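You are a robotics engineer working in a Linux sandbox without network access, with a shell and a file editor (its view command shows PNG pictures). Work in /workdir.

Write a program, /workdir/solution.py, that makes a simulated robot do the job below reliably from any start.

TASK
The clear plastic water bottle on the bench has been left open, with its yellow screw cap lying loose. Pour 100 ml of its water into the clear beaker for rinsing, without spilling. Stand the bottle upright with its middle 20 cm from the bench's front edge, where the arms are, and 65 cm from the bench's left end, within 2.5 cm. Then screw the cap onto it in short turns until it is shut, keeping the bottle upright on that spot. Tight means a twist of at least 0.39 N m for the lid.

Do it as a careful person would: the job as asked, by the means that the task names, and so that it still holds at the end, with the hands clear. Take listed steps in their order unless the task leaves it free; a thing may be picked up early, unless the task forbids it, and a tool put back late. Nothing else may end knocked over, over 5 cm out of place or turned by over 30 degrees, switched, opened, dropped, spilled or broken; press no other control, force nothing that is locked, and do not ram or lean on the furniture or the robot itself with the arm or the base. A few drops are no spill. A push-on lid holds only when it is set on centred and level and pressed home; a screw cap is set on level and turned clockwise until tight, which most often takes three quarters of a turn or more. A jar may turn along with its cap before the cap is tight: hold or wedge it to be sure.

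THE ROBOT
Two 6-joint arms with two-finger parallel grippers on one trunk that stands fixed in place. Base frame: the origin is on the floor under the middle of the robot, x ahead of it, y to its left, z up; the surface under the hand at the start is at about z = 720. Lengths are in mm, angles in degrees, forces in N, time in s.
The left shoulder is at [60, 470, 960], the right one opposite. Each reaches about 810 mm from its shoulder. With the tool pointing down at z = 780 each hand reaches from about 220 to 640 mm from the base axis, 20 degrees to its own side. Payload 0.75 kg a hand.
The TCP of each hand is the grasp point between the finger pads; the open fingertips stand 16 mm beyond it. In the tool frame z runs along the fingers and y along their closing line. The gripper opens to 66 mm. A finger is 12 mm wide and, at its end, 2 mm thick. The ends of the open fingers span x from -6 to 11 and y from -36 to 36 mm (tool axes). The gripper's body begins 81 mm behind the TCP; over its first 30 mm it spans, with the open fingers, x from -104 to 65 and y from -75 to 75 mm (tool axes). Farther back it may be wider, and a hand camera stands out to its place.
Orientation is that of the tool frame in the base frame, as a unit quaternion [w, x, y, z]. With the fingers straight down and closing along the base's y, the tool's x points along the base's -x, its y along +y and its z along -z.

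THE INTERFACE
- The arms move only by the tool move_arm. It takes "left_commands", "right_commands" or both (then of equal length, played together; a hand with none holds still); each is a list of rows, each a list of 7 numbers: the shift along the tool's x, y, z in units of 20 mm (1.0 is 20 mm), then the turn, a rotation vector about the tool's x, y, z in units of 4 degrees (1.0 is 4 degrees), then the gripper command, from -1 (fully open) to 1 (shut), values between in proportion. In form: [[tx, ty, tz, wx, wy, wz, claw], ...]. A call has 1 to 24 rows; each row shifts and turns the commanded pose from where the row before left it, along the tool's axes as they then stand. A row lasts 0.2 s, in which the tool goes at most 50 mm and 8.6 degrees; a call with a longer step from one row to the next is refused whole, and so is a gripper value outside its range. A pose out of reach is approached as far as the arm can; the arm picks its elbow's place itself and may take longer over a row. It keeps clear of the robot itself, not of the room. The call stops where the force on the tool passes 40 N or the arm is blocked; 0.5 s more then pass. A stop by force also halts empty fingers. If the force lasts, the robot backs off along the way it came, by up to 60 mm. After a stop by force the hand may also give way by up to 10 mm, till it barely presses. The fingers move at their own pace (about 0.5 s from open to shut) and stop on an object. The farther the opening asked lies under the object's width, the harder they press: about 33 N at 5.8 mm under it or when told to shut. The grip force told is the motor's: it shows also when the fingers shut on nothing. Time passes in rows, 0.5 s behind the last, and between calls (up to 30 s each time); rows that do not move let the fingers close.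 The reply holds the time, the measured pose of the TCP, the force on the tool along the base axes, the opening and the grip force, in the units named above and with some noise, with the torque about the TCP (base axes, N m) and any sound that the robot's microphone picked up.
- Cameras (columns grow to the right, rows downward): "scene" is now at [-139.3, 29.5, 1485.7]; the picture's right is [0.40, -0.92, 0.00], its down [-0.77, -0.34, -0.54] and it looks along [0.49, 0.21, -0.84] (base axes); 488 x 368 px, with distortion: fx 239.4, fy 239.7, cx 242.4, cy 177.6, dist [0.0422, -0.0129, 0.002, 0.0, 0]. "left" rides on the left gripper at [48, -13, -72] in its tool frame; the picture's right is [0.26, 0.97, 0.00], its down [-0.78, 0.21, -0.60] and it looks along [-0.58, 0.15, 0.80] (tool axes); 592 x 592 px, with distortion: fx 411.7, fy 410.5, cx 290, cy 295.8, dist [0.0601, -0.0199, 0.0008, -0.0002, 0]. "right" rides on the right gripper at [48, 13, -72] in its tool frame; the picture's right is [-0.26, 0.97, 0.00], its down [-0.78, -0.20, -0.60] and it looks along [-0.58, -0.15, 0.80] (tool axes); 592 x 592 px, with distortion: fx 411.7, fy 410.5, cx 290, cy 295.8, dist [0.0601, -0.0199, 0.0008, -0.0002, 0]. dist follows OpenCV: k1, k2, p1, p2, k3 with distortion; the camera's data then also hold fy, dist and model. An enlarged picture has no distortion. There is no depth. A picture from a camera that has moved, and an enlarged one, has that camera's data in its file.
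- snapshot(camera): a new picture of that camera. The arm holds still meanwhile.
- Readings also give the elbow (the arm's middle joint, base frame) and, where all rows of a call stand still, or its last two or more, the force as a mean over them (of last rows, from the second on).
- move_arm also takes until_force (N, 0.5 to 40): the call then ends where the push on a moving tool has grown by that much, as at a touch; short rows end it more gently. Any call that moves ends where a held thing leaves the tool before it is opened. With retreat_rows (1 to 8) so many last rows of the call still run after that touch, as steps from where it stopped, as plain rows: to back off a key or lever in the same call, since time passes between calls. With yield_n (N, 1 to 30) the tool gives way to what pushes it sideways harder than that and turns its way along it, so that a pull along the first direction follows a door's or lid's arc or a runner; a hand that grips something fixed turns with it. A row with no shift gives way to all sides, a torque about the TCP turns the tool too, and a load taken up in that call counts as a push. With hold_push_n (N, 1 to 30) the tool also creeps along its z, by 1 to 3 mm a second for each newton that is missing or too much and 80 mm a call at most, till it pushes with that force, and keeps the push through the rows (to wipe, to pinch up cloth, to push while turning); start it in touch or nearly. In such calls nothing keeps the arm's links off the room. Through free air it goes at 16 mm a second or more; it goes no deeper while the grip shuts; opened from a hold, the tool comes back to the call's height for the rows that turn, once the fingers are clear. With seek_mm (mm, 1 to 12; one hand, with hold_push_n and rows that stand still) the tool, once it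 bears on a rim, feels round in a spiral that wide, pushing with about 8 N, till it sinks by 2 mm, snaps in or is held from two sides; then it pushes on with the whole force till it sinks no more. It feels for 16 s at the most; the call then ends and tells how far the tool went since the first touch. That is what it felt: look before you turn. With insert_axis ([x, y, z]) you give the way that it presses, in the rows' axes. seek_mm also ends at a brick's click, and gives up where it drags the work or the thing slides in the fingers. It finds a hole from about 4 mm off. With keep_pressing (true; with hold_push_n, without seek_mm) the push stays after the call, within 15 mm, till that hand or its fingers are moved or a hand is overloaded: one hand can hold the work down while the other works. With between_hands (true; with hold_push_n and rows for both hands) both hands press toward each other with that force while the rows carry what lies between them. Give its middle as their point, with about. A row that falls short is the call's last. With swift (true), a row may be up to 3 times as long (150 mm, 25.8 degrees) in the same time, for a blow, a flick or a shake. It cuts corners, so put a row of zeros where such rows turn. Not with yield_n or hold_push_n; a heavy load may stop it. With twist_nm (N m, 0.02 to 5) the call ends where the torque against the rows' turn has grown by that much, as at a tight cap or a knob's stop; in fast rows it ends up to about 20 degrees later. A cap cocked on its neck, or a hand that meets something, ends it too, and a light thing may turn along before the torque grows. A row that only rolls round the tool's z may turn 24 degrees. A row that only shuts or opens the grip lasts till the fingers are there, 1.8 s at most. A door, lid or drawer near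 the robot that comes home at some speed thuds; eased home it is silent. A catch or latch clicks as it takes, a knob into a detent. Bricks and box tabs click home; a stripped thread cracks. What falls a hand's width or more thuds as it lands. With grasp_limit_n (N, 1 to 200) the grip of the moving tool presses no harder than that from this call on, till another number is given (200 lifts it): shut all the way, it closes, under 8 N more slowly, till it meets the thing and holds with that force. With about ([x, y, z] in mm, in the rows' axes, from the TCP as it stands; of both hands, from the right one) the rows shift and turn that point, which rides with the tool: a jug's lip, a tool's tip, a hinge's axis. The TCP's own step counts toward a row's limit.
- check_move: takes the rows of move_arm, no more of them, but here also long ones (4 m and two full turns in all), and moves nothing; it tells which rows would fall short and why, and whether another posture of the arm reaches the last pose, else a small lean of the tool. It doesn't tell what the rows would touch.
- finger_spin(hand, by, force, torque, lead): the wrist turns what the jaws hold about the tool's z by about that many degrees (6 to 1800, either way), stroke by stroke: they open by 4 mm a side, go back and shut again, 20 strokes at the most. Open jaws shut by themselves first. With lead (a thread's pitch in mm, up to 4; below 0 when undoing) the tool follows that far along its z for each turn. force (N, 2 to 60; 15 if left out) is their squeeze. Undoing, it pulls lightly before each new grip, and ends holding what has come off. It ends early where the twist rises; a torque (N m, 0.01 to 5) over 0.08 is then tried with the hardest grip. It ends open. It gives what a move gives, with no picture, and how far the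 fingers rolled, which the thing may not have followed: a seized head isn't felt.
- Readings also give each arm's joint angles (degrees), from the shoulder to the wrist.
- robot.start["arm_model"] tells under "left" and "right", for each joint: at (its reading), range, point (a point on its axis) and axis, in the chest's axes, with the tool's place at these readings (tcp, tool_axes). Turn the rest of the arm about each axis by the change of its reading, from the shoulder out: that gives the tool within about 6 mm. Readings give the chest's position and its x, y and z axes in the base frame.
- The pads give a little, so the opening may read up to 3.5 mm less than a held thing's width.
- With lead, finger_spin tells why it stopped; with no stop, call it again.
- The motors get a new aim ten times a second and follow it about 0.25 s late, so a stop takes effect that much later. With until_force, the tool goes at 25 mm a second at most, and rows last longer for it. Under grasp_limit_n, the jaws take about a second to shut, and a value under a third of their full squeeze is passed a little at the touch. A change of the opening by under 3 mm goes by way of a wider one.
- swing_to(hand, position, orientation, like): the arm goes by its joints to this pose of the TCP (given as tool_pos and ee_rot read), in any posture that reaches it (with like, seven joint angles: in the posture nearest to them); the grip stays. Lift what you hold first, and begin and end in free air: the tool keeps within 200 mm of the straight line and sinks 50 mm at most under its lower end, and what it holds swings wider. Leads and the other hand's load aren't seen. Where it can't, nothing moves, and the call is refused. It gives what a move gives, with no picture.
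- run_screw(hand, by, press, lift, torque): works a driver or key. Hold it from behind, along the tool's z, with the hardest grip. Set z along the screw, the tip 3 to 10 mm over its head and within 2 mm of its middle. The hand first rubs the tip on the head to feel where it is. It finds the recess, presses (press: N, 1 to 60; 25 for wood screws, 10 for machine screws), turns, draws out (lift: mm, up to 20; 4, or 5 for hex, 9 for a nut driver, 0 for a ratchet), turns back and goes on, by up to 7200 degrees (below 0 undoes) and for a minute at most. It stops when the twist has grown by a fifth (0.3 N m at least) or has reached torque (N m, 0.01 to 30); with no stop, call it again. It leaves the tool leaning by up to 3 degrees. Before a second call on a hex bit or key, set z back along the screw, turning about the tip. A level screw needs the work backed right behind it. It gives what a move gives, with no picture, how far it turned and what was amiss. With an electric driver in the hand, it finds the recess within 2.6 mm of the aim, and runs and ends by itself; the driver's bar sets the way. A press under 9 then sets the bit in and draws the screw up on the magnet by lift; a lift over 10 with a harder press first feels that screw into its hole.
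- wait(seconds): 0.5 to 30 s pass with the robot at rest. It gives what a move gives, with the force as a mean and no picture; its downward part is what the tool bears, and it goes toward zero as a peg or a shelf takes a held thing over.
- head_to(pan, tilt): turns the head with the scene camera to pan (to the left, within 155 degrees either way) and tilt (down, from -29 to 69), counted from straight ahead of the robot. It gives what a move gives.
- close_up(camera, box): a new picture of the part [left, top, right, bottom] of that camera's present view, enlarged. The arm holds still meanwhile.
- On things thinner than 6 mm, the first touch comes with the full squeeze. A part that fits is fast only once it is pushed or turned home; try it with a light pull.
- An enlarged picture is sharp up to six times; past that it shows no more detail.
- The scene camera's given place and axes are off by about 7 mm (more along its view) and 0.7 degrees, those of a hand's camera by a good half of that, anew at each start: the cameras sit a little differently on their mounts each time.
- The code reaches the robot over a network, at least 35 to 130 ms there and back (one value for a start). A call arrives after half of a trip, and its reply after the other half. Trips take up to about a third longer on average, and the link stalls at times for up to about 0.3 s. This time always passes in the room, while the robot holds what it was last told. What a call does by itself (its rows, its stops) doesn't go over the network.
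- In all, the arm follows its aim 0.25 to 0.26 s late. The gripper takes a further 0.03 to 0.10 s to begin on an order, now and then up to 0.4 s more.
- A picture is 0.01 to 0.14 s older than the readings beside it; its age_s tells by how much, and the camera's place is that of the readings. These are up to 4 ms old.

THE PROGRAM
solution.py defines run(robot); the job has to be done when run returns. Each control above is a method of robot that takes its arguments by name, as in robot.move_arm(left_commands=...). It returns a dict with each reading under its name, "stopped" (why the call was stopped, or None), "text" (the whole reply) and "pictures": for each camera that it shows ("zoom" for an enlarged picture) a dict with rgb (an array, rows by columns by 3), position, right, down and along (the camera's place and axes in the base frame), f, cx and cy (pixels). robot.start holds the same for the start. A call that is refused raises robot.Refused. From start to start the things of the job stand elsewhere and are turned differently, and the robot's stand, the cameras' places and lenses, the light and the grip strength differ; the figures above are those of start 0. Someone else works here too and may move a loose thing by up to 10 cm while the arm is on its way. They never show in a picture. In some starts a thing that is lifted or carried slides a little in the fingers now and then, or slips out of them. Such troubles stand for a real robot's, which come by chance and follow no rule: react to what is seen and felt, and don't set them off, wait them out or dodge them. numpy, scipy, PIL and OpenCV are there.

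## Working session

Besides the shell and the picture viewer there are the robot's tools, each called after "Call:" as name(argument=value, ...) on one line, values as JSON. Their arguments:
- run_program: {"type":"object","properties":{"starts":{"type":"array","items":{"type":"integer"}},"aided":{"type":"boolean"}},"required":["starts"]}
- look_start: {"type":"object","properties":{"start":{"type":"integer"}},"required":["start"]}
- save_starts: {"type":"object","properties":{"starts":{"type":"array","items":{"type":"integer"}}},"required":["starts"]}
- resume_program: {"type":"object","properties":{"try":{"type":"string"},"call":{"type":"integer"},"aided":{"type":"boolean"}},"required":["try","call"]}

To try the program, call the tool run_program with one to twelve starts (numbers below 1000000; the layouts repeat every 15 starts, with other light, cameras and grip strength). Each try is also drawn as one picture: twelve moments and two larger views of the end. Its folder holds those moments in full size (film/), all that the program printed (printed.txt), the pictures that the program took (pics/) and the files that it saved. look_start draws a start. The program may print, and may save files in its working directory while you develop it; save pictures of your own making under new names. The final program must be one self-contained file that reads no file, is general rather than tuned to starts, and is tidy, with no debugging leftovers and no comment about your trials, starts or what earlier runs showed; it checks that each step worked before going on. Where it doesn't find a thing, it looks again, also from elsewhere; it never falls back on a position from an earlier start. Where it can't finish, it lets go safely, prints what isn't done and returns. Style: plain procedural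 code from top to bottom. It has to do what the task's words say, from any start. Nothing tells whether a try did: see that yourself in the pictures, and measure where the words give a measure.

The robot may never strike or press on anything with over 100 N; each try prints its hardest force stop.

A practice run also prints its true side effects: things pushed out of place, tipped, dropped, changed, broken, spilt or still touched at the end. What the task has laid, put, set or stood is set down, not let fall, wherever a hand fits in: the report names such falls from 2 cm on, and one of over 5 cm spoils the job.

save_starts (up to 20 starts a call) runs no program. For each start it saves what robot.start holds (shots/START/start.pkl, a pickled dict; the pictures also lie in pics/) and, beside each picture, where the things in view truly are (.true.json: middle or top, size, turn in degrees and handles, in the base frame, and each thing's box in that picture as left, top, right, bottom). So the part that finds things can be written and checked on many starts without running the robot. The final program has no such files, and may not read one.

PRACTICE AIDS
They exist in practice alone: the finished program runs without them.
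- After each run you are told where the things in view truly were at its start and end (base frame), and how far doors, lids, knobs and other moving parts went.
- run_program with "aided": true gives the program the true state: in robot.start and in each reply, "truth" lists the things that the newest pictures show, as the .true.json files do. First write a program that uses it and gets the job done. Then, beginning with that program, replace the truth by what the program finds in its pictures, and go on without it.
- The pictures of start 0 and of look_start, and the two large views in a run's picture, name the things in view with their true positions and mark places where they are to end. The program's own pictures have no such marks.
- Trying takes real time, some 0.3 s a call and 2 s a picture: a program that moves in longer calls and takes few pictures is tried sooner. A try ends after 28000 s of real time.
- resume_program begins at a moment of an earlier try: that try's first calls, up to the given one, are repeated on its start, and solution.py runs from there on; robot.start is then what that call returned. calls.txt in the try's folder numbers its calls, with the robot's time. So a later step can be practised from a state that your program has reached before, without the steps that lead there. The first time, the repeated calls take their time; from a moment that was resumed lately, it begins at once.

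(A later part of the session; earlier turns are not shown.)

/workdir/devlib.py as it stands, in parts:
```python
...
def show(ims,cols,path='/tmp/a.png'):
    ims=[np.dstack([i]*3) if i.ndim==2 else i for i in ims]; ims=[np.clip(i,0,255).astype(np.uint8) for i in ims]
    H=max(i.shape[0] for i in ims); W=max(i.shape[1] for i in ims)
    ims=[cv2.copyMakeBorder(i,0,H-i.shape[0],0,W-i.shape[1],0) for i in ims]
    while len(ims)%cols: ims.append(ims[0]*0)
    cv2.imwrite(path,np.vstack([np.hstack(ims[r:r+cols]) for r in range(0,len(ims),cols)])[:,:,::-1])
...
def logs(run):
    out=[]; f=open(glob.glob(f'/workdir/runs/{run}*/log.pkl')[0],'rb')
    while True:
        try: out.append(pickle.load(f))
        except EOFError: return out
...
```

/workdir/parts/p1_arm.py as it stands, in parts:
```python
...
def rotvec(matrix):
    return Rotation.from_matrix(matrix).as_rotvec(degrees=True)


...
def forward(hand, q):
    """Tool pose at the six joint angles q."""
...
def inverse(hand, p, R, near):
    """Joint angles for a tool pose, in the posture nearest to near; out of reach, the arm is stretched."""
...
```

```bash
cd /workdir && cat parts/p5_survey.py parts/p6_job.py hooks.py devlib.py
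```

```text
# ---------------------------------------------------------------- looking round

PARKED = np.array([-6.0, -24, 112, 0, 82, 0])
SURVEY = np.array([[26, -4, 100, 0, 77, -14], [31, 22, 62, -7, 89, -51], [45, 14, 88, -35, 75, -31], [66, 39, 46, -33, 105, -1],
                   [63, 38, 45, -11, 89, 39], [46, 31, 61, 9, 67, 49], [46, 33, 49, -8, 97, 13], [28, 29, 66, 36, 72, 15],
                   [34, 2, 104, 20, 52, 27]], float)
LOOK_BACK = np.array([39.0, 14, 81, 0, 85, -114])
WORK_AREA = np.array([450.0, 0.0, 760.0])


def travel(hand, q, rest=0):
    """Go to the posture q with all joints turning evenly."""
    start = commanded(hand)
    parts = int(np.abs(q - start).max() / 15) + 1
    check(drive(hand, np.linspace(start, q, parts + 1)[1:], step=45, turn=8, rest=rest), f'the {hand} arm was stopped on its way')


def bench_lift(overview, views):
    """How much higher than BENCH_Z the bench lies, going by the heights at which the views agree on bottle and beaker."""
    lifts, scores = np.arange(-6.0, 7.0), 0
    for thing in ('bottle', 'beaker'):
        place = locate([overview], thing, WORK_AREA, 330, 1.5)[0]
        showing = [view for view in views if np.abs(project(view, at(place, 800)) - view['K'][:2, 2]).max() < 250]
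        scores = scores + np.array([locate([overview, *showing], thing, place, 9, 0.7, lift)[1] for lift in lifts])
    return np.average(lifts, weights=np.maximum(scores - 0.96 * scores.max(), 0))


def survey():
    """Calibrate arms and cameras on pictures from all round, and find the bottle's spot from the bench's edges."""
    call('head_to', pan=0, tilt=48)
    for hand in SIDE:
        travel(hand, PARKED)
    wide = state['wide'] = snapshot('scene')
    overview, left_end = look_at('scene', WORK_AREA, 380, wide), look_at('scene', [400, 660, 720], 250, wide)
    far = [look_at('scene', [620, y, 760], 230, wide) for y in (200, -220)]
    round_about, back = [], []
    for hand in SIDE:
        for q in SURVEY:
            travel(hand, q, rest=2)
            round_about.append(snapshot(hand))
        travel(hand, LOOK_BACK, rest=2)
        back.append(snapshot(hand))
        travel(hand, PARKED)
    fit_calibration([wide, overview, left_end, *far, *round_about, *back])
    front, end = bench_edge(back, (330, 0), 180, 230, 300), bench_edge([left_end], (400, 480), 90, 350, 240)
    check(front and end, 'the edges of the bench were not found')
    state['spot'] = np.linalg.solve([front[0], end[0]], [front[1] - FROM_FRONT, end[1] - FROM_LEFT_END])
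    lift = bench_lift(overview, round_about)
    note('survey', state['spot'], lift)
    for hand in SIDE:
        state['errors'][hand][-1] -= lift


def find(thing):
    """Where a thing is now: seen from the head, else from several places of the left hand."""
    place, score = locate([look_at('scene', WORK_AREA, 380, state['wide'])], thing, WORK_AREA, 330, 1.5)
    note('find', thing, place, score)
    if score < SURE[thing]:
        for q in SURVEY[[0, 1, 6, 7, 8]]:
            travel('left', q, rest=2)
            place, score = locate([snapshot('left')], thing, WORK_AREA, 330, 1.5)
            note('find again', thing, place, score)
            if score >= SURE[thing]:
                break
        travel('left', PARKED)
    check(score >= SURE[thing], f'the {thing} was not found')
    return place


def confirm(view, thing, place, leeway):
    """The exact place of a thing that should be within leeway of this one."""
    found, score = locate([view], thing, place, leeway + 6, 0.3)
    note('confirm', thing, found - place, score)
    check(score > 0.7 * SURE[thing] and distance(found, place) < leeway, f'the {thing} is no longer where it was')
    return found


# ---------------------------------------------------------------- the bottle

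def watch(point, azimuth, away, elevation):
    """Bring the left camera to look at a point from about this azimuth."""
    fit, azimuth = best_yaw('left', lambda a: [watch_pose(point, a, away, elevation)], azimuth, 50)
    note('watch', fit, azimuth)
    p, R = watch_pose(point, azimuth, away, elevation)
    travel('left', motor_angles('left', at(p, max(p[2], 980)), R, POSTURE['left']))
    move('left', p, R, rest=3)


def grip_bottle(place):
    """Shut the right hand on the bottle that stands at this place, and note how it sits in the hand."""
    set_grip('right', SHUT)
    check(holds('right'), 'the bottle was missed')
    state['stand'] = confirm(snapshot('right'), 'bottle', place, 12)
    p, R = tool('right')
    state['held']['right'] = R.T @ (at(state['stand'], BENCH_Z + RING_HEIGHT) - p), R.T @ Z
    note('bottle in hand', *state['held']['right'], opening('right'), state['reading']['right_gripper_force'])


def follow_bottle():
    """See how the bottle sits in the right hand now; gives how far its neck has slid."""
    check(holds('right'), 'the bottle slipped out of the hand')
    view, (p, R), (ring, up) = snapshot('right'), tool('right'), state['held']['right']
    p0, R0 = bottle_pose((0, 0), 0, 0)
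    view.update(p=p0 + R0 @ R.T @ (view['p'] - p), R=R0 @ R.T @ view['R'])
    options = [(*locate([view], 'bottle', (0, 0), 25, 0.5, lift), lift) for lift in np.arange(-24, 13, 1.5)]
    note('follow', [(o[0].tolist(), round(o[1], 2), o[2]) for o in options if o[2] == 0 or o[1] == max(o[1] for o in options)])
    return 0


def take_bottle():
    place = find('bottle')
    state['pitch'] = max((0, 10, 20), key=lambda pitch: min(best_side_grip(spot, pitch)[0] for spot in (place, state['spot'])) - abs(pitch - 10) / 30)
    fit, yaw = best_side_grip(place, state['pitch'])
    note('side grip', fit, yaw, state['pitch'])
    check(fit > 0, 'the bottle is out of reach')
    high, before, grip, lifted = side_grip_poses(place, yaw, state['pitch'])
    R = grip[1]
    swing('right', motor_angles('right', at(ASIDE, HIGH_Z), pointing(ASIDE_YAW, state['pitch']), POSTURE['right']))
    watch(at(place, BENCH_Z + RING_HEIGHT), yaw + 70, 420, 32)
    move('right', *high)
    for z in (965, 915, 870):
        move('right', at(before[0], z), R, rest=2)
        tell('down')
        place = confirm(snapshot('left'), 'bottle', place, 12)
    travel('left', PARKED)
    for back, within in ((STAND_OFF, 3), (30, 0.8)):
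        p = at(place, BENCH_Z + GRIP_HEIGHT) - back * heading(yaw)
        move('right', p, R, step=15)
        settle('right', p, R, within, weights=(1, 1, 0.3))
        tell('before')
        place = confirm(snapshot('right'), 'bottle', place, 12)
    glide('right', at(place, BENCH_Z + GRIP_HEIGHT), R, weights=(1, 1, 0.4))
    grip_bottle(place)
    tell('gripped')
    lift_bottle()
    tell('lifted')


def lift_bottle():
    """Bring the held bottle upright and to the height at which it clears the beaker."""
    p, R = tool('right')
    if (R @ state['held']['right'][1])[2] < 0.9:
        move('right', at(p, POUR_Z), pointing(bearing(R[:, 2]), state['pitch'], -60), step=10, turn=3)
    move('right', at(p, CARRY_Z), pointing(bearing(R[:, 2]), state['pitch']), step=10, turn=4)
    follow_bottle()


def stand_bottle(place):
    """Set the bottle down, let it find its own stand and hold it again."""
    fit, yaw = best_side_grip(place, state['pitch'])
    note('stand', fit, yaw)
    check(fit > 0 and distance(place, state['beaker']) > BOTTLE_RADIUS + BEAKER_RADIUS + 3, 'the beaker is in the way of the bottle')
    p, R = bottle_pose(place, 0, yaw)
    move('right', at(p, CARRY_Z), R, step=20, turn=4)
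    follow_bottle()
    move('right', *bottle_pose(place, 25, yaw), step=15)
    settle('right', *bottle_pose(place, 15, yaw), within=2)
    follow_bottle()
    for lift in (10, 6, 3, 0, -2, -4):
        settle('right', *bottle_pose(place, lift, yaw), 1, 2)
    tell('down')
    set_grip('right', OPEN)
    settle('right', *side_grip_poses(place, yaw, state['pitch'])[2], 1.5, 4, (1, 1, 0.3))
    grip_bottle(place)
    tell('stood')


# ---------------------------------------------------------------- pouring

ML_PER_DEGREE, TIP_BACK = 22.0, 7.0


def bottle_tilt():
    return np.degrees(np.arccos(np.clip((tool('right')[1] @ state['held']['right'][1])[2], -1, 1)))


def roll_wrist(by, turn, rest):
    check(drive('right', [commanded('right') - by * np.eye(6)[5]], turn=turn, rest=rest), 'the pouring arm was stopped')


def gauge(view, beaker):
    """The ml in the beaker."""
    height, clearness = water_level(view, beaker)
    note('level', height, clearness)
    return np.pi * BEAKER_BORE ** 2 * max(height - BEAKER_FLOOR - MENISCUS, 0) / 1000 if clearness > 0.3 else 0.0


def pour():
    state['beaker'] = find('beaker')
    if not holds('right'):
        take_bottle()
    keep('taken')
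    fit, yaw = best_yaw('right', lambda yaw: [pour_pose(yaw, roll) for roll in (0, 65, 100)], 25, 60)
    note('pour yaw', fit, yaw)
    check(fit > 0, 'the beaker is out of reach')
    move('right', *pour_pose(yaw, 0), step=20, turn=4)
    watch(at(state['beaker'], BENCH_Z + 30), yaw + 100, 240, 40)
    wide = snapshot('left')
    state['beaker'] = confirm(wide, 'beaker', state['beaker'], 15)
    view = look_at('left', at(state['beaker'], BENCH_Z + 55), 80, wide)
    rim, foot = (locate([view], part, state['beaker'], 4, 0.15) for part in ('beaker rim', 'beaker foot'))
    note('rim, foot', rim, foot, state['beaker'])
    gauge(view, foot[0])
    follow_bottle()
    move('right', *pour_pose(yaw, 65), step=10, turn=3)
    settle('right', *pour_pose(yaw, 65), within=2.5)
    keep('tilted', yaw=yaw, wide=wide, rim=rim, foot=foot)
    ahead = 3.0
    while state['ml'] < WANTED_ML - 2.5:
        roll_wrist(ahead + TIP_BACK, 1.5, 8)
        tilt = bottle_tilt()
        roll_wrist(-TIP_BACK, 2, 6)
        view = look_at('left', at(state['beaker'], BENCH_Z + 55), 80, wide)
        state['ml'] = gauge(view, foot[0])
        note('dip', ahead, tilt, state['ml'], locate([view], 'beaker rim', state['beaker'], 4, 0.15), state['reading']['t'])
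        check(tilt < 106, 'no more water comes')
        ahead = np.clip(0.6 * (WANTED_ML - state['ml']) / ML_PER_DEGREE, 0.1, 3)
    tell('poured')
    call('wait', seconds=3)
    note('later', gauge(look_at('left', at(state['beaker'], BENCH_Z + 35), 50, wide), foot[0]))
    lift_bottle()
    move('left', tool('left')[0] + 120 * Z, tool('left')[1])
    travel('left', PARKED)
    keep('poured')


# ---------------------------------------------------------------- the cap

RIM_Z, SEATED_Z, STROKE = 939.8, 933.2, 36.0


def follow_cap(view, freedoms):
    """Note how the cap sits in the left hand; the freedoms are given in the tool's axes."""
    (p, R), (centre, up, radius) = tool('left'), state['held']['left']
    view = dict(view, p=R.T @ (view['p'] - p), R=R.T @ view['R'])
    return fit_cap(view, (centre, up, radius), np.array(freedoms, float))


def take_cap():
    place = find('cap')
    state['held']['left'] = CAP_IN_HAND, pointing(0, CAP_PITCH).T @ Z, CAP_RADIUS
    lying = BENCH_Z + CAP_HEIGHT / 2
    fit, yaw = best_yaw('left', lambda yaw: [cap_pose(at(place, z), yaw) for z in (lying, 850)], bearing(place - shoulder('left')[:2]), 120)
    note('cap grip', fit, yaw)
    check(fit > 0, 'the cap is out of reach')
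    state['grip']['left'] = AJAR
    travel('left', motor_angles('left', *cap_pose(at(place, 900), yaw), POSTURE['left']))
    for z in (790, 750):
        move('left', *cap_pose(at(place, z), yaw), step=20)
        settle('left', *cap_pose(at(place, z), yaw), within=2)
        tell('over cap')
        place = confirm(snapshot('left'), 'cap', place, 12)
    note('glide', glide('left', *cap_pose(at(place, lying + 0.7), yaw), step=4), state['reading']['left_force'])
    set_grip('left', SHUT)
    check(holds('left'), 'the cap was missed')
    p, R = tool('left')
    state['held']['left'] = R.T @ (at(place, lying) - p), R.T @ Z, CAP_RADIUS
    state['held']['left'] = follow_cap(snapshot('left'), [[*R[0], 0, 0, 0, 0], [*R[1], 0, 0, 0, 0], [0] * 6 + [1]])
    note('cap in hand', *state['held']['left'], opening('left'), state['reading']['left_gripper_force'])
    state['cap from'] = place, yaw
    tell('cap gripped')
    move('left', *cap_pose(at(place, 850), yaw), step=10)
    note('cap lifted', *follow_cap(snapshot('left'), np.eye(7)[[0, 2, 4]]))
    move('left', *cap_pose(at(state['spot'] + [-40, 180], 975), outward() + STROKE / 2), step=20)


def outward():
    return bearing(state['spot'] - shoulder('left')[:2])


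def cap_centre():
    p, R = tool('left')
    return p + R @ state['held']['left'][0]


def seat_cap():
    yaw = outward() + STROKE / 2
    move('left', *cap_pose(at(state['stand'], 972), yaw), step=20)
    settle('left', *cap_pose(at(state['stand'], 970), yaw), within=2)
    check(holds('left'), 'the cap slipped out of the hand')
    view = snapshot('left')
    note('cap over neck', *follow_cap(view, np.eye(7)[[0, 2, 4]]))
    neck = confirm(view, 'bottle', state['stand'], 8)
    for z in (965, 960, 955, 950, 947, 945, 943, 941, 939, 937, 935, 933, 931):
        settle('left', *cap_pose(at(neck, z), yaw), 0.4, 1)
        if z < 946: note(z, cap_centre() - at(neck, 0), state['reading']['left_force'])
    tell('lowered')
    if cap_centre()[2] > (RIM_Z + SEATED_Z) / 2:
        call('move_arm', left_commands=[[0] * 6 + [SHUT]] * 3, hold_push_n=8, seek_mm=4, insert_axis=(-tool('left')[1][2]).tolist())
        note('seek', state['reading']['stopped'], cap_centre() - at(neck, 0))
        state['command']['left'] = read_pose('left')
        tell('sought')
    check(cap_centre()[2] < (RIM_Z + SEATED_Z) / 2, 'the cap did not go onto the neck')
    state['neck'] = neck


def swivel(centre, start, end, **options):
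    """Lead the left hand round the cap's axis from one yaw to another; the joints keep their lag."""
    path = np.array([motor_angles('left', *cap_pose(centre, yaw)) for yaw in np.linspace(start, end, int(abs(end - start) / 5) + 2)])
    return drive('left', path[1:] + commanded('left') - path[0], turn=7, **options)


def twist():
    """The torque with which the left hand turns the cap shut."""
    return -tool('left')[1][:, 2] @ state['reading']['left_wrist_torque']


def tighten():
    start, end = outward() + STROKE / 2, outward() - STROKE / 2
    centre = at(state['neck'], cap_centre()[2])
    for stroke in range(30):
        free = swivel(centre, start, end, twist_nm=0.45)
        yaw = bearing(tool('left')[1][:, 1]) - 90
        note('stroke', stroke, free, yaw - end, twist(), cap_centre() - centre, state['reading']['left_force'], state['reading']['right_wrist_torque'][2]); tell('')
        if not free or twist() > 0.3:
            most = 0.0
            for _ in range(8):
                swivel(centre, yaw, yaw - 1.5, rest=2)
                yaw, most = yaw - 1.5, max(most, twist())
                note('wind', twist(), state['reading']['right_wrist_torque'][2])
                if most > TIGHT_NM + 2 * WRIST_FRICTION_NM:
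                    break
            if most > TIGHT_NM + WRIST_FRICTION_NM:
                tell('tight')
                swivel(centre, yaw, yaw + 3)
                return
        set_grip('left', AJAR)
        swivel(centre, yaw, start)
        centre[2] -= 0.35
        note('back', settle('left', *cap_pose(centre, start), 1.0, 5, (1, 1, 0.6)))
        set_grip('left', SHUT)
        check(holds('left'), 'the cap was lost while it was turned')
    raise Trouble('the cap did not get tight')


def put_cap_on():
    if not holds('right'):
        take_bottle()
    move('right', at(ASIDE, CARRY_Z), pointing(ASIDE_YAW, state['pitch']), step=20, turn=4)
    state['beaker'] = find('beaker')
    take_cap()
    keep('cap')
    stand_bottle(state['spot'])
    keep('stood')
    seat_cap()
    keep('seated')


# ---------------------------------------------------------------- the whole job

def withdraw(hand):
    """Open the hand and take it clear of everything."""
    p, R = tool(hand)
    set_grip(hand, OPEN if hand == 'right' else AJAR)
    if hand == 'left':
        move(hand, at(p, max(p[2], 985)), R, step=10)
        state['grip'][hand] = OPEN
        travel(hand, PARKED)
    else:
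        back = p - STAND_OFF * heading(bearing(R[:, 2]))
        glide(hand, (p + back) / 2, R, within=1.5, weights=(1, 1, 0.3))
        move(hand, back, R, step=10)
        move(hand, at(back, HIGH_Z), R)
        move(hand, at(ASIDE, HIGH_Z), pointing(ASIDE_YAW, state['pitch']))


def begin(robot):
    state.update(robot=robot, reading=robot.start, grip={hand: OPEN for hand in SIDE}, held={}, ml=0.0,
                 errors={hand: np.zeros(12) for hand in SIDE}, mounts={camera: np.zeros(6) for camera in (*SIDE, 'scene')})
    state['command'] = {hand: read_pose(hand) for hand in SIDE}


def run(robot):
    begin(robot)
    try:
        survey()
        keep('survey')
        pour()
        put_cap_on()
        tighten()
        keep('tight')
        withdraw('left')
        withdraw('right')
        note('end', find('shut bottle') - state['spot'])
        look_at('scene', at(state['spot'], 920), 30, state['wide'])
        tell('end')
    except Trouble as trouble:
        print('Not done:', trouble)
        tell('failed')


import pickle, time, os
np.set_printoptions(precision=2, suppress=True, linewidth=200)
def _say(*a):
    with open('notes.txt', 'a') as f: print(*a, file=f)
def note(*a):
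    _say('%6.1f' % state['reading']['t'], *[('%.2f' % x if isinstance(x, (float, np.floating)) else x) for x in a])
def keep(name, **more):
    pickle.dump(dict(state={k: v for k, v in state.items() if k != 'robot'}, **more), open(name + '.pkl', 'wb'))
    _say('KEPT', name, 'call', state['robot']._n - 1)
def restore(robot, path):
    d = pickle.load(open(path, 'rb')); state.update(d['state']); state['robot'] = robot; return d
def tell(tag, names=('deionised water bottle', 'lab beaker', 'lid')):
    if 'truth' not in state['robot'].start: return
    t = state['robot'].snapshot(camera='scene').get('truth') or []
    _say('  T', tag, state['reading']['t'], *['%s %d,%d,%d t%s y%d;' % (o['name'][-6:], *o['centre'], o.get('tilt'), o.get('yaw') or 0) for o in t if o['name'] in names])
_view_of = view_of
def view_of(camera, picture):
    v = _view_of(camera, picture)
    if state.get('saving', True) and np.any(state['mounts'][camera]):
        os.makedirs('views', exist_ok=True)
        ok, png = cv2.imencode('.png', v['rgb'])
        pickle.dump({**v, 'rgb': png, 'tools': {h: tool(h) for h in SIDE}, 'held': dict(state['held']), 't': state['reading']['t']}, open('views/%03d_%s.pkl' % (state['robot']._n, camera), 'wb'))
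    return v
_call = call
def call(control, **arguments):
    r = _call(control, **arguments)
    if r.get('stopped'): note('STOPPED', control, r['stopped'])
    for line in r['text'].splitlines():
        if 'sound' in line or 'heard' in line or 'microphone' in line: note('SOUND', line)
    with open('log.pkl', 'ab') as f:
        pickle.dump(dict(n=state['robot']._n, control=control, args=arguments, reading={k: v for k, v in r.items() if k not in ('pictures', 'text')}, cmd=dict(state['command'])), f)
    return r
import pickle,time,sys,glob,os,json
exec(''.join(open(f).read() for f in sorted(glob.glob('/workdir/parts/p*.py'))))
np.set_printoptions(precision=2,suppress=True,linewidth=190)
BENCH={0:(0,0),1:(100,50),2:(50,-50),3:(100,50),4:(50,0),5:(0,0),6:(50,50),7:(0,0),8:(100,0),9:(0,0),10:(100,0),11:(100,0),12:(50,0),13:(100,0),14:(0,0)}
def truth(n):
    d={}
    for c in ['scene','left','right']:
        for o in json.load(open(f'/workdir/shots/{n%15}/pics/000_{c}.true.json'))['things']: d[o['name']]=np.array(o.get('centre',o.get('top')))
    return d['deionised water bottle'],d['lab beaker'],d['lid']
def show(ims,cols,path='/tmp/a.png'):
    ims=[np.dstack([i]*3) if i.ndim==2 else i for i in ims]; ims=[np.clip(i,0,255).astype(np.uint8) for i in ims]
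    H=max(i.shape[0] for i in ims); W=max(i.shape[1] for i in ims)
    ims=[cv2.copyMakeBorder(i,0,H-i.shape[0],0,W-i.shape[1],0) for i in ims]
    while len(ims)%cols: ims.append(ims[0]*0)
    cv2.imwrite(path,np.vstack([np.hstack(ims[r:r+cols]) for r in range(0,len(ims),cols)])[:,:,::-1])
def rect(view,c,z,half,step):
    g=np.arange(-half,half+step/2,step); P=np.stack(np.broadcast_arrays(c[0]-g[:,None],c[1]-g[None],z),-1)
    return cv2.remap(view['rgb'],project(view,P).astype(np.float32),None,cv2.INTER_CUBIC)
def load_state(path):
    d=pickle.load(open(path,'rb')); state.update(d['state']); return d
def pic(path,camera):
    j=json.load(open(path[:-4]+'.json')); j['rgb']=cv2.imread(path)[:,:,::-1]; return view_of(camera,j)
def lv(path):
    v=pickle.load(open(path,'rb')); v['rgb']=cv2.imdecode(v['rgb'],1); return v
def lvs(run,cam=''):
    return {int(os.path.basename(f)[:3]):lv(f) for f in sorted(glob.glob(f'/workdir/runs/{run}*/views/*{cam}.pkl'))}
def logs(run):
    out=[]; f=open(glob.glob(f'/workdir/runs/{run}*/log.pkl')[0],'rb')
    while True:
        try: out.append(pickle.load(f))
        except EOFError: return out
def note(*a): print(*a)
def tell(*a): pass
def keep(*a,**k): pass
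```

```bash
cd /workdir && ls runs && ls runs/016_start15* && cat runs/016_start17*/printed.txt | head -150; cat t28.py
```

```text
002_start0
003_start0
004_start0
005_start0
005_start1
005_start4
006_start0
007_start0
008_start0
009_start0
010_start2
010_start6
010_start8
011_start8
012_start8
013_start8
014_start8
015_start8
016_start15
016_start16
016_start17
016_start18
016_start19
016_start20
calls.txt
cap.pkl
film
film.png
log.pkl
pics
poured.pkl
printed.txt
seated.pkl
solution.py
stood.pkl
survey.pkl
taken.pkl
tight.pkl
tilted.pkl
views
  70.8 survey [408.   -39.97] 1.00
KEPT survey call 52
  70.8 find beaker [520.5  34.5] 0.68
  70.8 find bottle [ 381.  -196.5] 0.68
  70.8 side grip 1.00 70 10
 104.9 watch 1.00 140
  T down 113.4 bottle [374.0, -198.0, 826.0] tilt 0 yaw 65.0; beaker [514.0, 34.0, 767.0] tilt 0 yaw -152.0; lid [340.0, 50.0, 726.0] tilt 0 yaw -90.0;
 113.4 confirm bottle [-0.6 -0.9] 0.79
  T down 115.1 bottle [374.0, -198.0, 826.0] tilt 0 yaw 65.0; beaker [514.0, 34.0, 767.0] tilt 0 yaw -152.0; lid [340.0, 50.0, 726.0] tilt 0 yaw -90.0;
 115.1 confirm bottle [0. 0.] 0.77
  T down 116.8 bottle [374.0, -198.0, 826.0] tilt 0 yaw 65.0; beaker [514.0, 34.0, 767.0] tilt 0 yaw -152.0; lid [340.0, 50.0, 726.0] tilt 0 yaw -90.0;
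 116.8 confirm bottle [ 0.  -0.3] 0.78
  T before 123.1 bottle [374.0, -198.0, 826.0] tilt 0 yaw 65.0; beaker [514.0, 34.0, 767.0] tilt 0 yaw -152.0; lid [340.0, 50.0, 726.0] tilt 0 yaw -90.0;
 123.1 confirm bottle [-2.1 -0.3] 0.69
  T before 133.1 bottle [374.0, -198.0, 826.0] tilt 0 yaw 65.0; beaker [514.0, 34.0, 767.0] tilt 0 yaw -152.0; lid [340.0, 50.0, 726.0] tilt 0 yaw -90.0;
 133.1 confirm bottle [0.9 0.9] 0.70
 141.3 confirm bottle [-0.3  1.8] 0.67
 141.3 bottle in hand [-88.14   1.49 -15.08] [-0.98  0.   -0.17] 58.10 32.00
  T gripped 141.3 bottle [373.0, -197.0, 827.0] tilt 0 yaw 66.0; beaker [514.0, 34.0, 767.0] tilt 0 yaw -152.0; lid [340.0, 50.0, 726.0] tilt 0 yaw -90.0;
 144.6 follow [([-1.0, 0.0], 0.64, np.float64(0.0)), ([0.0, 0.0], 0.65, np.float64(1.5))]
  T lifted 144.6 bottle [372.0, -197.0, 927.0] tilt 2 yaw 66.0; beaker [514.0, 34.0, 767.0] tilt 0 yaw -152.0; lid [340.0, 50.0, 726.0] tilt 0 yaw -90.0;
KEPT taken call 100
 144.6 pour yaw 0.86 20
 149.0 watch 1.00 120
 154.2 confirm beaker [-0.6 -1.5] 0.81
 154.2 rim, foot (array([520.2,  32.7]), 0.482573539018631) (array([519.45,  34.35]), 0.8015918731689453) [519.9  33. ]
 154.2 level 49.90 0.08
 154.2 follow [([-11.5, -0.5], 0.32, np.float64(0.0)), ([-3.0, 0.5], 0.32, np.float64(12.0))]
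KEPT tilted call 117
 175.6 level 24.50 0.07
 175.6 dip 3.00 73.95 0.00 (array([520.05,  32.85]), 0.48851728439331055) 175.60
 182.5 level 61.90 0.05
 182.5 dip 2.73 76.48 0.00 (array([520.05,  32.1 ]), 0.4396076202392578) 182.50
 189.3 level 46.90 0.05
 189.3 dip 2.73 79.23 0.00 (array([520.05,  31.95]), 0.43197107315063477) 189.30
 196.2 level 47.00 0.06
 196.2 dip 2.73 81.71 0.00 (array([520.05,  32.4 ]), 0.3954894542694092) 196.20
 203.1 level 46.80 0.05
 203.1 dip 2.73 84.36 0.00 (array([519.9 ,  32.25]), 0.42081141471862793) 203.10
 209.9 level 61.40 0.04
 209.9 dip 2.73 87.20 0.00 (array([519.75,  32.1 ]), 0.41607171297073364) 209.90
 216.8 level 54.40 0.05
 216.8 dip 2.73 90.27 0.00 (array([519.9,  32.1]), 0.3684634566307068) 216.80
 223.7 level 13.00 0.73
 223.7 dip 2.73 92.61 32.05 (array([520.05,  32.4 ]), 0.38367730379104614) 223.70
 230.1 level 24.10 0.45
 230.1 dip 1.85 94.76 69.11 (array([520.05,  32.55]), 0.3684365749359131) 230.10
 236.8 level 28.20 0.43
 236.8 dip 0.84 95.19 82.80 (array([519.9 ,  32.85]), 0.38914862275123596) 236.80
 243.3 level 33.90 0.49
 243.3 dip 0.47 95.76 101.83 (array([519.9,  32.7]), 0.3722938299179077) 243.30
  T poured 243.3 bottle [565.0, -73.0, 853.0] tilt 89 yaw 33.0; beaker [514.0, 34.0, 767.0] tilt 0 yaw -152.0; lid [340.0, 50.0, 726.0] tilt 0 yaw -90.0;
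 247.7 level 31.70 0.66
 247.7 later 94.49
 254.2 follow [([-11.5, -0.5], 0.32, np.float64(0.0)), ([-4.0, 0.0], 0.32, np.float64(10.5))]
KEPT poured call 158
 263.5 find beaker [520.5  34.5] 0.23
 266.1 find again beaker [ 780. -174.] 0.12
 268.8 find again beaker [519.  33.] 0.30
 272.3 find again beaker [522.  33.] 0.27
 275.4 find again beaker [520.5  33. ] 0.45
 278.9 find cap [348.  51.] 0.95
 278.9 cap grip 1.00 -75.50
  T over cap 285.8 bottle [416.0, -268.0, 926.0] tilt 3 yaw 34.0; beaker [514.0, 34.0, 767.0] tilt 0 yaw -152.0; lid [340.0, 50.0, 726.0] tilt 0 yaw -90.0;
 285.8 confirm cap [-0.9 -1.8] 1.00
  T over cap 288.2 bottle [416.0, -268.0, 927.0] tilt 3 yaw 34.0; beaker [514.0, 34.0, 767.0] tilt 0 yaw -152.0; lid [340.0, 50.0, 726.0] tilt 0 yaw -90.0;
 288.2 confirm cap [0.6 0.6] 1.00
 298.9 glide [0.45 0.87 0.04] [-4.6, 2.2, 6.9]
 300.3 cap in hand [ 3.86 -0.89 11.74] [-0.34  0.   -0.94] 14.48 30.50 33.00
  T cap gripped 300.3 bottle [416.0, -268.0, 928.0] tilt 3 yaw 34.0; beaker [514.0, 34.0, 767.0] tilt 0 yaw -152.0; lid [340.0, 50.0, 727.0] tilt 0 yaw -90.0;
 304.2 cap lifted [ 3.6  -0.89 11.88] [-0.35  0.   -0.94] 14.48
KEPT cap call 199
 306.9 stand 1.00 65
 309.8 follow [([-19.5, -2.0], 0.24, np.float64(-6.0)), ([-15.0, -2.0], 0.23, np.float64(0.0))]
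 314.7 follow [([-19.5, -2.0], 0.24, np.float64(-6.0)), ([-15.5, -2.5], 0.23, np.float64(0.0))]
  T down 324.8 bottle [401.0, -47.0, 828.0] tilt 3 yaw 59.0; beaker [514.0, 34.0, 767.0] tilt 0 yaw -152.0; lid [361.0, 140.0, 968.0] tilt 1 yaw -57.0;
 330.6 confirm bottle [-1.5  1.2] 0.67
 330.6 bottle in hand [-87.22   0.71 -14.56] [-0.98 -0.   -0.17] 58.60 32.00
  T stood 330.6 bottle [402.0, -41.0, 827.0] tilt 0 yaw 59.0; beaker [514.0, 34.0, 767.0] tilt 0 yaw -152.0; lid [362.0, 140.0, 969.0] tilt 1 yaw -57.0;
KEPT stood call 224
 335.2 cap over neck [ 5.53 -0.89 11.11] [-0.34  0.   -0.94] 14.48
 335.2 confirm bottle [ 0.9 -0.9] 0.57
 341.1 945 [ -0.22   0.34 941.55] [17.2, -30.2, 5.0]
 341.8 943 [ -0.13   0.35 941.75] [12.4, -23.3, 1.3]
 342.6 941 [ -0.13   0.51 941.78] [9.0, -17.0, -0.9]
 343.4 939 [  0.23  -0.12 941.74] [17.7, -29.2, 4.7]
 344.2 937 [  0.33   0.11 941.83] [-1.5, 4.1, -5.3]
 345.1 935 [  1.12  -0.6  941.84] [14.4, -24.3, 6.4]
 345.9 933 [  0.88  -0.3  941.45] [-1.0, 1.3, 0.7]
 346.7 931 [  0.32  -0.01 941.04] [-3.3, 5.0, 1.9]
  T lowered 346.7 bottle [401.0, -41.0, 828.0] tilt 0 yaw 59.0; beaker [514.0, 34.0, 767.0] tilt 0 yaw -152.0; lid [401.0, -40.0, 941.0] tilt 1 yaw -57.0;
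 352.6 STOPPED move_arm stopped in row 3 (left hand): it sank and bears again, or is held from two sides; the commanded pose is now the measured one
 352.6 seek stopped in row 3 (left hand): it sank and bears again, or is held from two sides; the commanded pose is now the measured one [  0.83  -1.73 933.22]
  T sought 352.6 bottle [401.0, -42.0, 827.0] tilt 0 yaw 59.0; beaker [514.0, 34.0, 767.0] tilt 0 yaw -152.0; lid [401.0, -42.0, 933.0] tilt 0 yaw -57.0;
KEPT seated call 244
 354.8 stroke 0 True -0.76 -0.04 [-0.16 -0.17  0.37] [-19.6, 27.3, -10.9] -0.07
  T  354.8 bottle [400.0, -41.0, 827.0] tilt 1 yaw 59.0; beaker [514.0, 34.0, 767.0] tilt 0 yaw -152.0; lid [401.0, -40.0, 933.0] tilt 1 yaw -94.0;
 362.7 back [-0.11  1.23 -5.36]
 366.3 stroke 1 True 0.34 0.01 [-2.2   0.1   9.32] [-21.4, 27.4, -15.7] -0.01
  T  366.3 bottle [400.0, -40.0, 831.0] tilt 0 yaw 60.0; beaker [514.0, 34.0, 767.0] tilt 0 yaw -152.0; lid [399.0, -40.0, 937.0] tilt 0 yaw -129.0;
 372.2 back [0.09 0.49 0.77]
 375.8 stroke 2 True -0.11 -0.01 [-1.42 -1.07 -3.39] [-9.2, 11.7, -0.3] 0.03
  T  375.8 bottle [399.0, -41.0, 827.0] tilt 0 yaw 59.0; beaker [514.0, 34.0, 767.0] tilt 0 yaw -152.0; lid [400.0, -41.0, 932.0] tilt 0 yaw -166.0;
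 383.3 back [ 0.16  1.62 -4.49]
 386.9 stroke 3 True 0.08 0.02 [-1.77  0.87 10.35] [-21.3, 27.5, -15.8] -0.10
  T  386.9 bottle [400.0, -40.0, 833.0] tilt 1 yaw 60.0; beaker [514.0, 34.0, 767.0] tilt 0 yaw -152.0; lid [399.0, -39.0, 938.0] tilt 0 yaw 159.0;
 392.1 back [-0.42 -0.33 -0.95]
 395.7 stroke 4 True -0.15 0.01 [-1.18 -0.39 -2.89] [-3.8, 4.1, 0.0] 0.00
  T  395.7 bottle [399.0, -41.0, 827.0] tilt 1 yaw 59.0; beaker [514.0, 34.0, 767.0] tilt 0 yaw -152.0; lid [400.0, -40.0, 932.0] tilt 1 yaw 122.0;
 403.2 back [ 0.17 -0.16  3.61]
 406.7 stroke 5 True -0.01 -0.04 [-1.4   0.55 -3.12] [-17.2, 22.6, -3.5] 0.00
  T  406.7 bottle [399.0, -41.0, 827.0] tilt 1 yaw 60.0; beaker [514.0, 34.0, 767.0] tilt 0 yaw -152.0; lid [400.0, -40.0, 932.0] tilt 1 yaw 86.0;
 411.1 back [ 0.38  0.18 -1.36]
 414.7 stroke 6 True 1.33 0.24 [-0.56 -0.34  1.24] [-17.4, 23.4, -3.2] -0.31
  T  414.7 bottle [400.0, -41.0, 827.0] tilt 1 yaw 59.0; beaker [514.0, 34.0, 767.0] tilt 0 yaw -152.0; lid [401.0, -41.0, 931.0] tilt 1 yaw 51.0;
 419.7 back [-0.13  0.48 -1.01]
 422.4 STOPPED move_arm stopped in row 3 (left hand): the torque grew by the amount asked; the commanded pose is now the measured one
 422.4 stroke 7 False 27.43 -0.18 [ 1.45 -1.96  0.36] [3.5, -4.3, 2.4] 0.11
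  T  422.4 bottle [401.0, -42.0, 827.0] tilt 1 yaw 59.0; beaker [514.0, 34.0, 767.0] tilt 0 yaw -152.0; lid [402.0, -42.0, 930.0] tilt 1 yaw 43.0;
 423.6 wind 0.03 0.01
 424.8 wind 0.30 -0.23
 426.0 wind 0.50 -0.45
 427.2 wind 0.58 -0.42
 428.4 wind 0.54 -0.52
 429.6 wind 0.62 -0.78
 430.8 wind 0.69 -0.67
  T tight 430.8 bottle [402.0, -43.0, 827.0] tilt 1 yaw 58.0; beaker [514.0, 34.0, 767.0] tilt 0 yaw -152.0; lid [404.0, -43.0, 930.0] tilt 1 yaw 37.0;
KEPT tight call 313
 452.8 find shut bottle [402.  -40.5] 0.99
 452.8 end [-6.   -0.53]
  T end 452.8 bottle [399.0, -43.0, 826.0] tilt 0 yaw 59.0; beaker [514.0, 34.0, 767.0] tilt 0 yaw -152.0; lid [399.0, -43.0, 930.0] tilt 0 yaw 39.0;
from devlib import *
for s in (15,16,17,18,19,20):
    V=lvs('016_start%d'%s,'right'); ks=list(V); b=None
    for k in ks[2:]:
        v=V[k]; p,R=v['tools']['right']; w=dict(v,p=R.T@(v['p']-p),R=R.T@v['R'])
        t0=time.time()
        if b is None or k==ks[-1] and len(ks)>8:
            b=(R.T@(at(p,919.5)-p),R.T@Z); b,sc=fit_bottle(w,b,np.array([[*R[0]*12,0,0,0],[*R[1]*12,0,0,0],[*R[2]*3,0,0,0]])); b0=b
        else: b,sc=fit_bottle(w,b,np.diag([12.,0,10,0,8,0])[[0,2,4]])
        ring,up=b
        print(s,'%.0f'%v['t'],ring,'grip h %.1f'%(199.5-ring@up),'axis z %.1f'%((ring-(ring@up)*up)[2]),'tilt %.1f'%np.degrees(np.arccos((R@up)[2])),'ringz %.1f'%(p+R@ring)[2],'score %.2f'%sc,'%.2fs'%(time.time()-t0))
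```

View /workdir/start0/pics/000_scene.png

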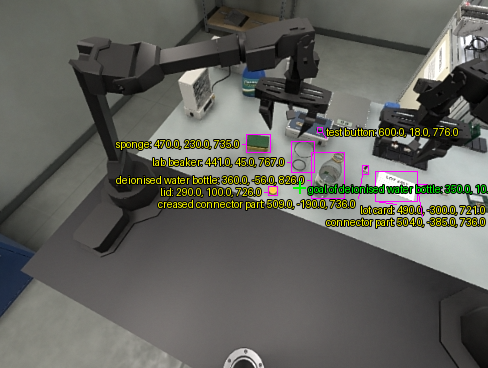

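```bash
cd /workdir && cat > t30.py <<'E'
from devlib import *
L=logs('016_start17')
for l in L:
    r=l['reading']
    if 346<r['t']<400:
        q=np.delete(np.array(r['left_joint angles']),2)
        rows=np.array(l['args'].get('left_commands',[[0]*7]))
        # commanded after the call = cmd logged in next call
        i=L.index(l); c=L[i+1]['cmd']['left']
        qc=inverse('left',*c,q)
        print('%.1f'%r['t'],len(rows),'g%.1f'%rows[-1,6],q,qc-q,'z%.1f'%r['left_tool_pos'][2],r['left_force'],'Rz%.1f'%r['right_tool_pos'][2])
E
python t30.py
```

```text
346.7 1 g1.0 [58.7 44.1 45.5 -8.9 72.6 20.3] [ 0.04  0.15  0.93  0.26 -0.46 -0.07] z948.4 [-3.3, 5.0, 1.9] Rz824.7
352.6 3 g1.0 [58.4 46.5 42.1 -7.6 75.1 19.3] [ 0.    0.01 -0.01 -0.08 -0.01 -0.01] z940.6 [14.1, -22.6, 10.6] Rz823.4
354.8 8 g1.0 [ 54.   45.6  43.9   6.6  74.  -23.4] [-0.04  0.98 -1.97  0.14  1.05 -0.04] z940.0 [-19.6, 27.3, -10.9] Rz824.1
356.3 3 g-0.5 [ 53.9  45.7  42.6   6.9  74.9 -23.4] [ 0.06  0.88 -0.67 -0.16  0.15 -0.04] z945.9 [-16.9, 21.5, -5.7] Rz824.1
358.5 8 g-0.5 [58.3 45.7 43.2 -7.6 74.3 19.8] [ 0.19  0.7  -0.91 -0.37  0.59  0.37] z943.2 [-12.8, 21.7, -6.8] Rz823.9
359.2 1 g-0.5 [58.5 45.6 43.7 -8.3 73.8 20.2] [ 0.36  0.14  0.39 -0.66 -0.29  0.3 ] z941.3 [8.6, -13.8, 5.3] Rz823.8
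360.3 1 g-0.5 [58.7 45.6 45.9 -8.9 72.4 20.6] [ 0.36 -0.69 -0.64 -0.48  0.39  0.01] z930.4 [13.1, -20.3, 2.3] Rz823.7
361.2 1 g-0.5 [58.7 45.4 45.8 -8.9 72.6 20.2] [ 0.35 -1.42 -0.96 -0.41  0.46  0.23] z932.8 [-0.3, 0.3, -8.1] Rz823.7
362.0 1 g-0.5 [58.8 44.5 45.3 -9.  72.8 20.2] [ 0.23 -1.35 -0.68 -0.2   0.21  0.28] z945.2 [8.1, -12.7, -2.4] Rz823.7
362.7 1 g-0.5 [58.8 44.4 45.3 -8.8 72.5 20.3] [ 0.17 -0.96 -0.52 -0.19  0.28  0.26] z945.6 [7.5, -12.7, -1.7] Rz823.7
364.1 3 g1.0 [58.8 44.4 45.3 -8.8 72.6 20.3] [ 0.17 -0.96 -0.52 -0.19  0.18  0.26] z945.9 [0.8, -1.9, 0.2] Rz823.9
366.3 8 g1.0 [ 54.6  43.6  46.1   5.   72.3 -21.8] [-0.07 -0.09 -1.48  0.44  0.44 -0.4 ] z948.6 [-21.4, 27.4, -15.7] Rz827.7
367.7 3 g-0.5 [ 54.4  43.6  45.3   5.6  72.4 -22.3] [ 0.13 -0.09 -0.68 -0.16  0.34  0.1 ] z953.9 [-7.3, 9.3, -5.5] Rz826.5
369.9 8 g-0.5 [58.7 43.5 46.2 -8.4 71.9 19.7] [ 0.23 -0.01 -1.51 -0.46  0.96  0.47] z950.7 [-6.3, 11.3, -7.7] Rz826.1
370.7 1 g-0.5 [58.8 43.5 45.2 -9.  73.  20.7] [ 0.14  1.03 -0.98 -0.07  0.39 -0.04] z955.9 [-13.6, 22.9, -6.0] Rz826.0
371.5 1 g-0.5 [58.8 44.7 45.  -8.8 72.7 20.5] [ 0.11  1.32 -0.58 -0.04  0.39 -0.15] z944.6 [-2.5, 4.0, 1.9] Rz826.1
372.2 1 g-0.5 [58.8 45.2 45.  -8.8 72.9 20.5] [ 0.09  1.07 -0.44 -0.05  0.39 -0.25] z939.2 [-8.4, 13.0, -0.7] Rz826.0
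373.6 3 g1.0 [58.8 45.2 45.  -8.8 73.  20.3] [ 0.09  1.07 -0.44 -0.05  0.29 -0.05] z938.9 [-9.1, 16.0, 0.3] Rz825.7
375.8 8 g1.0 [ 54.5  45.4  45.1   5.4  72.7 -22.3] [-0.05  0.93 -0.7   0.18  0.55 -0.22] z935.6 [-9.2, 11.7, -0.3] Rz823.5
377.2 3 g-0.5 [ 54.5  45.4  45.1   5.5  72.7 -22.4] [-0.05  0.93 -0.7   0.08  0.55 -0.12] z935.6 [-10.3, 14.1, -1.5] Rz823.5
379.4 8 g-0.5 [58.5 45.4 45.4 -8.2 72.8 19.7] [ 0.4   0.85 -0.81 -0.69  0.46  0.69] z934.7 [-13.1, 23.1, -5.6] Rz823.4
380.2 1 g-0.5 [58.7 45.4 45.2 -8.8 72.9 20.5] [ 0.37  0.47 -0.51 -0.56  0.12  0.34] z936.1 [-1.9, 4.9, 1.0] Rz823.4
381.0 1 g-0.5 [58.8 45.3 45.7 -9.  72.2 20.7] [ 0.27 -0.18 -0.59 -0.34  0.48  0.  ] z934.3 [12.6, -19.5, 4.1] Rz823.4
381.8 1 g-0.5 [58.8 45.4 45.6 -9.  72.7 20.4] [ 0.2  -1.06 -0.6  -0.1   0.26  0.01] z933.7 [-3.2, 5.9, -7.7] Rz823.4
382.5 1 g-0.5 [58.8 45.3 45.3 -9.  72.9 20.4] [ 0.07 -1.76 -0.35  0.21 -0.13 -0.17] z935.8 [0.2, -0.3, -8.1] Rz823.4
383.3 1 g-0.5 [58.7 44.6 45.4 -8.5 72.3 19.9] [-0.03 -1.29 -0.54 -0.01  0.4   0.04] z944.0 [8.1, -13.2, -2.5] Rz823.4
384.7 3 g1.0 [58.6 44.5 45.4 -8.2 72.3 19.8] [ 0.07 -1.19 -0.54 -0.31  0.4   0.14] z944.1 [14.1, -25.4, 1.3] Rz823.4
386.9 8 g1.0 [ 54.3  43.6  46.1   5.8  72.4 -22.4] [-0.07 -0.22 -1.4   0.13  0.26 -0.45] z948.9 [-21.3, 27.5, -15.8] Rz829.7
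388.3 3 g-0.5 [ 54.   43.6  45.9   6.6  72.3 -23.4] [ 0.23 -0.22 -1.2  -0.67  0.36  0.55] z950.1 [-0.5, -0.2, -2.9] Rz828.2
390.6 8 g-0.5 [58.4 43.5 45.8 -8.2 72.2 19.5] [ 0.26 -0.18 -0.96 -0.28  0.52  0.35] z953.3 [-5.9, 11.5, -7.3] Rz827.7
391.3 1 g-0.5 [58.6 43.5 45.6 -8.7 72.4 20.4] [ 0.29  0.94 -0.88 -0.2   0.54  0.03] z954.3 [-13.7, 23.8, -5.9] Rz827.4
392.1 1 g-0.5 [58.7 44.8 45.6 -8.8 72.5 20.3] [ 0.23  1.15 -0.88 -0.11  0.52  0.01] z940.2 [-15.0, 24.8, -5.6] Rz827.2
393.5 3 g1.0 [58.7 44.9 45.5 -8.8 72.5 20.3] [ 0.23  1.05 -0.78 -0.11  0.52  0.01] z939.8 [-9.6, 18.2, 0.5] Rz827.0
395.7 8 g1.0 [ 54.5  45.   45.9   5.4  72.  -22.5] [-0.02  1.02 -1.34  0.13  0.98 -0.  ] z935.4 [-3.8, 4.1, 0.0] Rz824.1
397.1 3 g-0.5 [ 54.4  45.1  45.1   5.5  72.8 -22.6] [ 0.08  0.92 -0.54  0.03  0.18  0.1 ] z939.0 [-16.1, 23.6, -5.5] Rz824.0
399.3 8 g-0.5 [58.7 45.  45.7 -8.8 72.5 20.2] [ 0.24  0.93 -0.94 -0.17  0.48  0.28] z936.6 [-13.1, 22.5, -5.0] Rz823.9
```

```bash
cd /workdir && cat > t31.py <<'E'
from devlib import *
import matplotlib; matplotlib.use('Agg'); import matplotlib.pyplot as plt
def jac(hand,q):
    p,R=forward(hand,q); J=np.zeros((6,6))
    for i in range(6):
        p1,R1=forward(hand,q+1e-3*np.eye(6)[i]); J[:3,i]=(p1-p)/1000/np.radians(1e-3); J[3:,i]=rotvec(R1@R.T)/1e-3
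    return J
fig,ax=plt.subplots(2,6,figsize=(18,7))
for hi,hand in enumerate(('left','right')):
  for s in (15,17,20):
    L=logs('016_start%d'%s); D=[]
    for l,n in zip(L,L[1:]):
        r=l['reading']
        if r['t']<120 or l['control']!='move_arm' or hand+'_commands' not in l['args'] or r['stopped'] or 'hold_push_n' in l['args']: continue
        q=np.delete(np.array(r[hand+'_joint angles']),2); w,x,y,z=r[hand+'_ee_rot']
        q=inverse(hand,np.array(r[hand+'_tool_pos']),Rotation.from_quat([x,y,z,w]).as_matrix(),q)
        qc=inverse(hand,*n['cmd'][hand],q)
        tau=jac(hand,q).T@np.r_[r[hand+'_force'],r[hand+'_wrist_torque']]
        D.append(np.r_[qc-q,tau])
    D=np.array(D); D=D[np.abs(D[:,:6]).max(1)<6]
    for j in range(6): ax[hi,j].plot(D[:,j],D[:,6+j],'.',ms=3); ax[hi,j].grid(True); ax[hi,j].set_title(hand+' q%d'%(j+1))
plt.tight_layout(); plt.savefig('/tmp/a.png',dpi=70)
E
python t31.py
```

```text
Traceback (most recent call last):
  File "/workdir/t31.py", line 2, in <module>
    import matplotlib; matplotlib.use('Agg'); import matplotlib.pyplot as plt
    ^^^^^^^^^^^^^^^^^
ModuleNotFoundError: No module named 'matplotlib'
```

View /tmp/a.png

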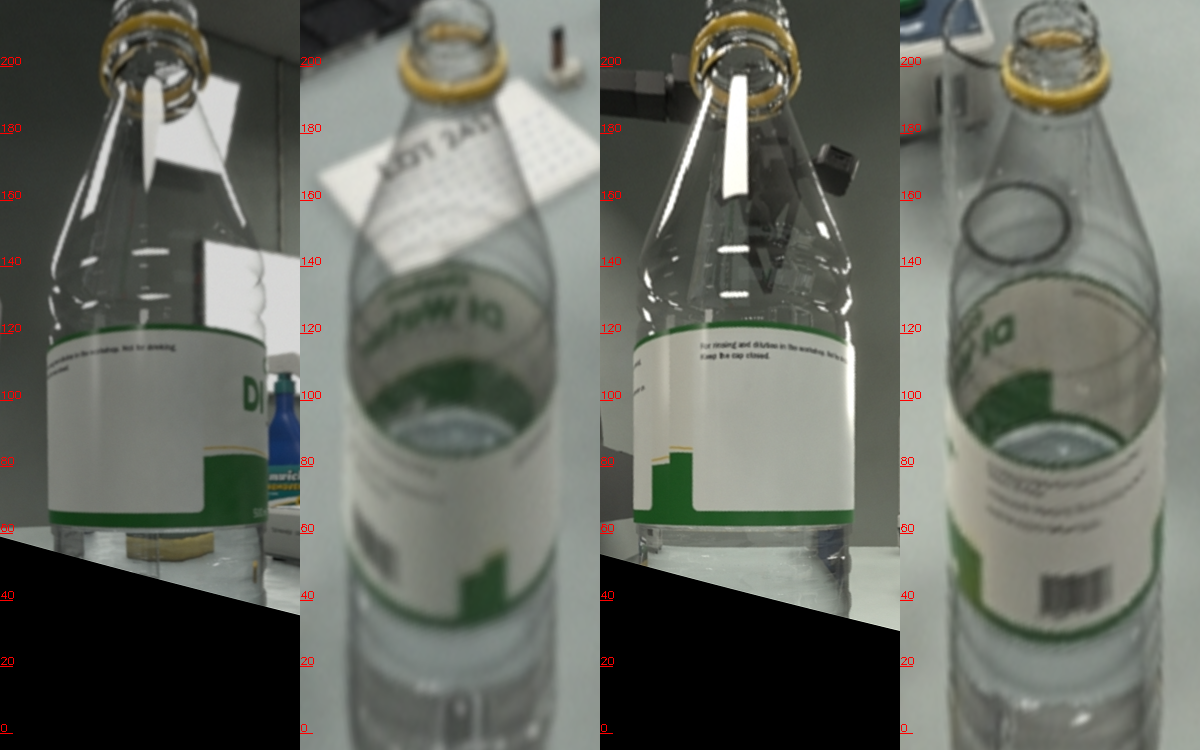

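```bash
cd /workdir && cat >> devlib.py <<'E'
def jac(hand,q):
    p,R=forward(hand,q); J=np.zeros((6,6))
    for i in range(6):
        p1,R1=forward(hand,q+1e-3*np.eye(6)[i]); J[:3,i]=(p1-p)/1000/np.radians(1e-3); J[3:,i]=rotvec(R1@R.T)/1e-3
    return J
def scatter(sets,title='',W=260,H=260,line=False):
    im=np.full((H,W,3),255,np.uint8); A=np.vstack(sets); lo,hi=A.min(0),A.max(0); f=lambda p:(int(10+(p[0]-lo[0])/(hi[0]-lo[0]+1e-9)*(W-20)),int(H-10-(p[1]-lo[1])/(hi[1]-lo[1]+1e-9)*(H-40)))
    cv2.line(im,f((lo[0],0)),f((hi[0],0)),(200,200,200)); cv2.line(im,f((0,lo[1])),f((0,hi[1])),(200,200,200))
    for S,c in zip(sets,[(220,0,0),(0,150,0),(0,0,220),(200,120,0),(150,0,150),(0,150,150)]*9):
        for i,p in enumerate(S):
            cv2.circle(im,f(p),1,c,-1)
            if line and i: cv2.line(im,f(S[i-1]),f(p),c)
    cv2.putText(im,'%s x%.1f..%.1f y%.1f..%.1f'%(title,lo[0],hi[0],lo[1],hi[1]),(2,12),0,0.4,(0,0,0)); return im
E
cat > t31.py <<'E'
from devlib import *
ims=[]
for hi,hand in enumerate(('left','right')):
  DD=[]
  for s in (15,17,20):
    L=logs('016_start%d'%s); D=[]
    for l,n in zip(L,L[1:]):
        r=l['reading']
        if r['t']<120 or l['control']!='move_arm' or hand+'_commands' not in l['args'] or r['stopped'] or 'hold_push_n' in l['args']: continue
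        q=np.delete(np.array(r[hand+'_joint angles']),2); w,x,y,z=r[hand+'_ee_rot']
        q=inverse(hand,np.array(r[hand+'_tool_pos']),Rotation.from_quat([x,y,z,w]).as_matrix(),q)
        qc=inverse(hand,*n['cmd'][hand],q)
        tau=jac(hand,q).T@np.r_[r[hand+'_force'],r[hand+'_wrist_torque']]
        D.append(np.r_[qc-q,tau])
    D=np.array(D); DD.append(D[np.abs(D[:,:6]).max(1)<6])
  for j in range(6): ims.append(scatter([D[:,[j,6+j]] for D in DD],hand[0]+str(j+1),230,260))
show(ims,6)
E
python t31.py
```

```text
(no output)
```

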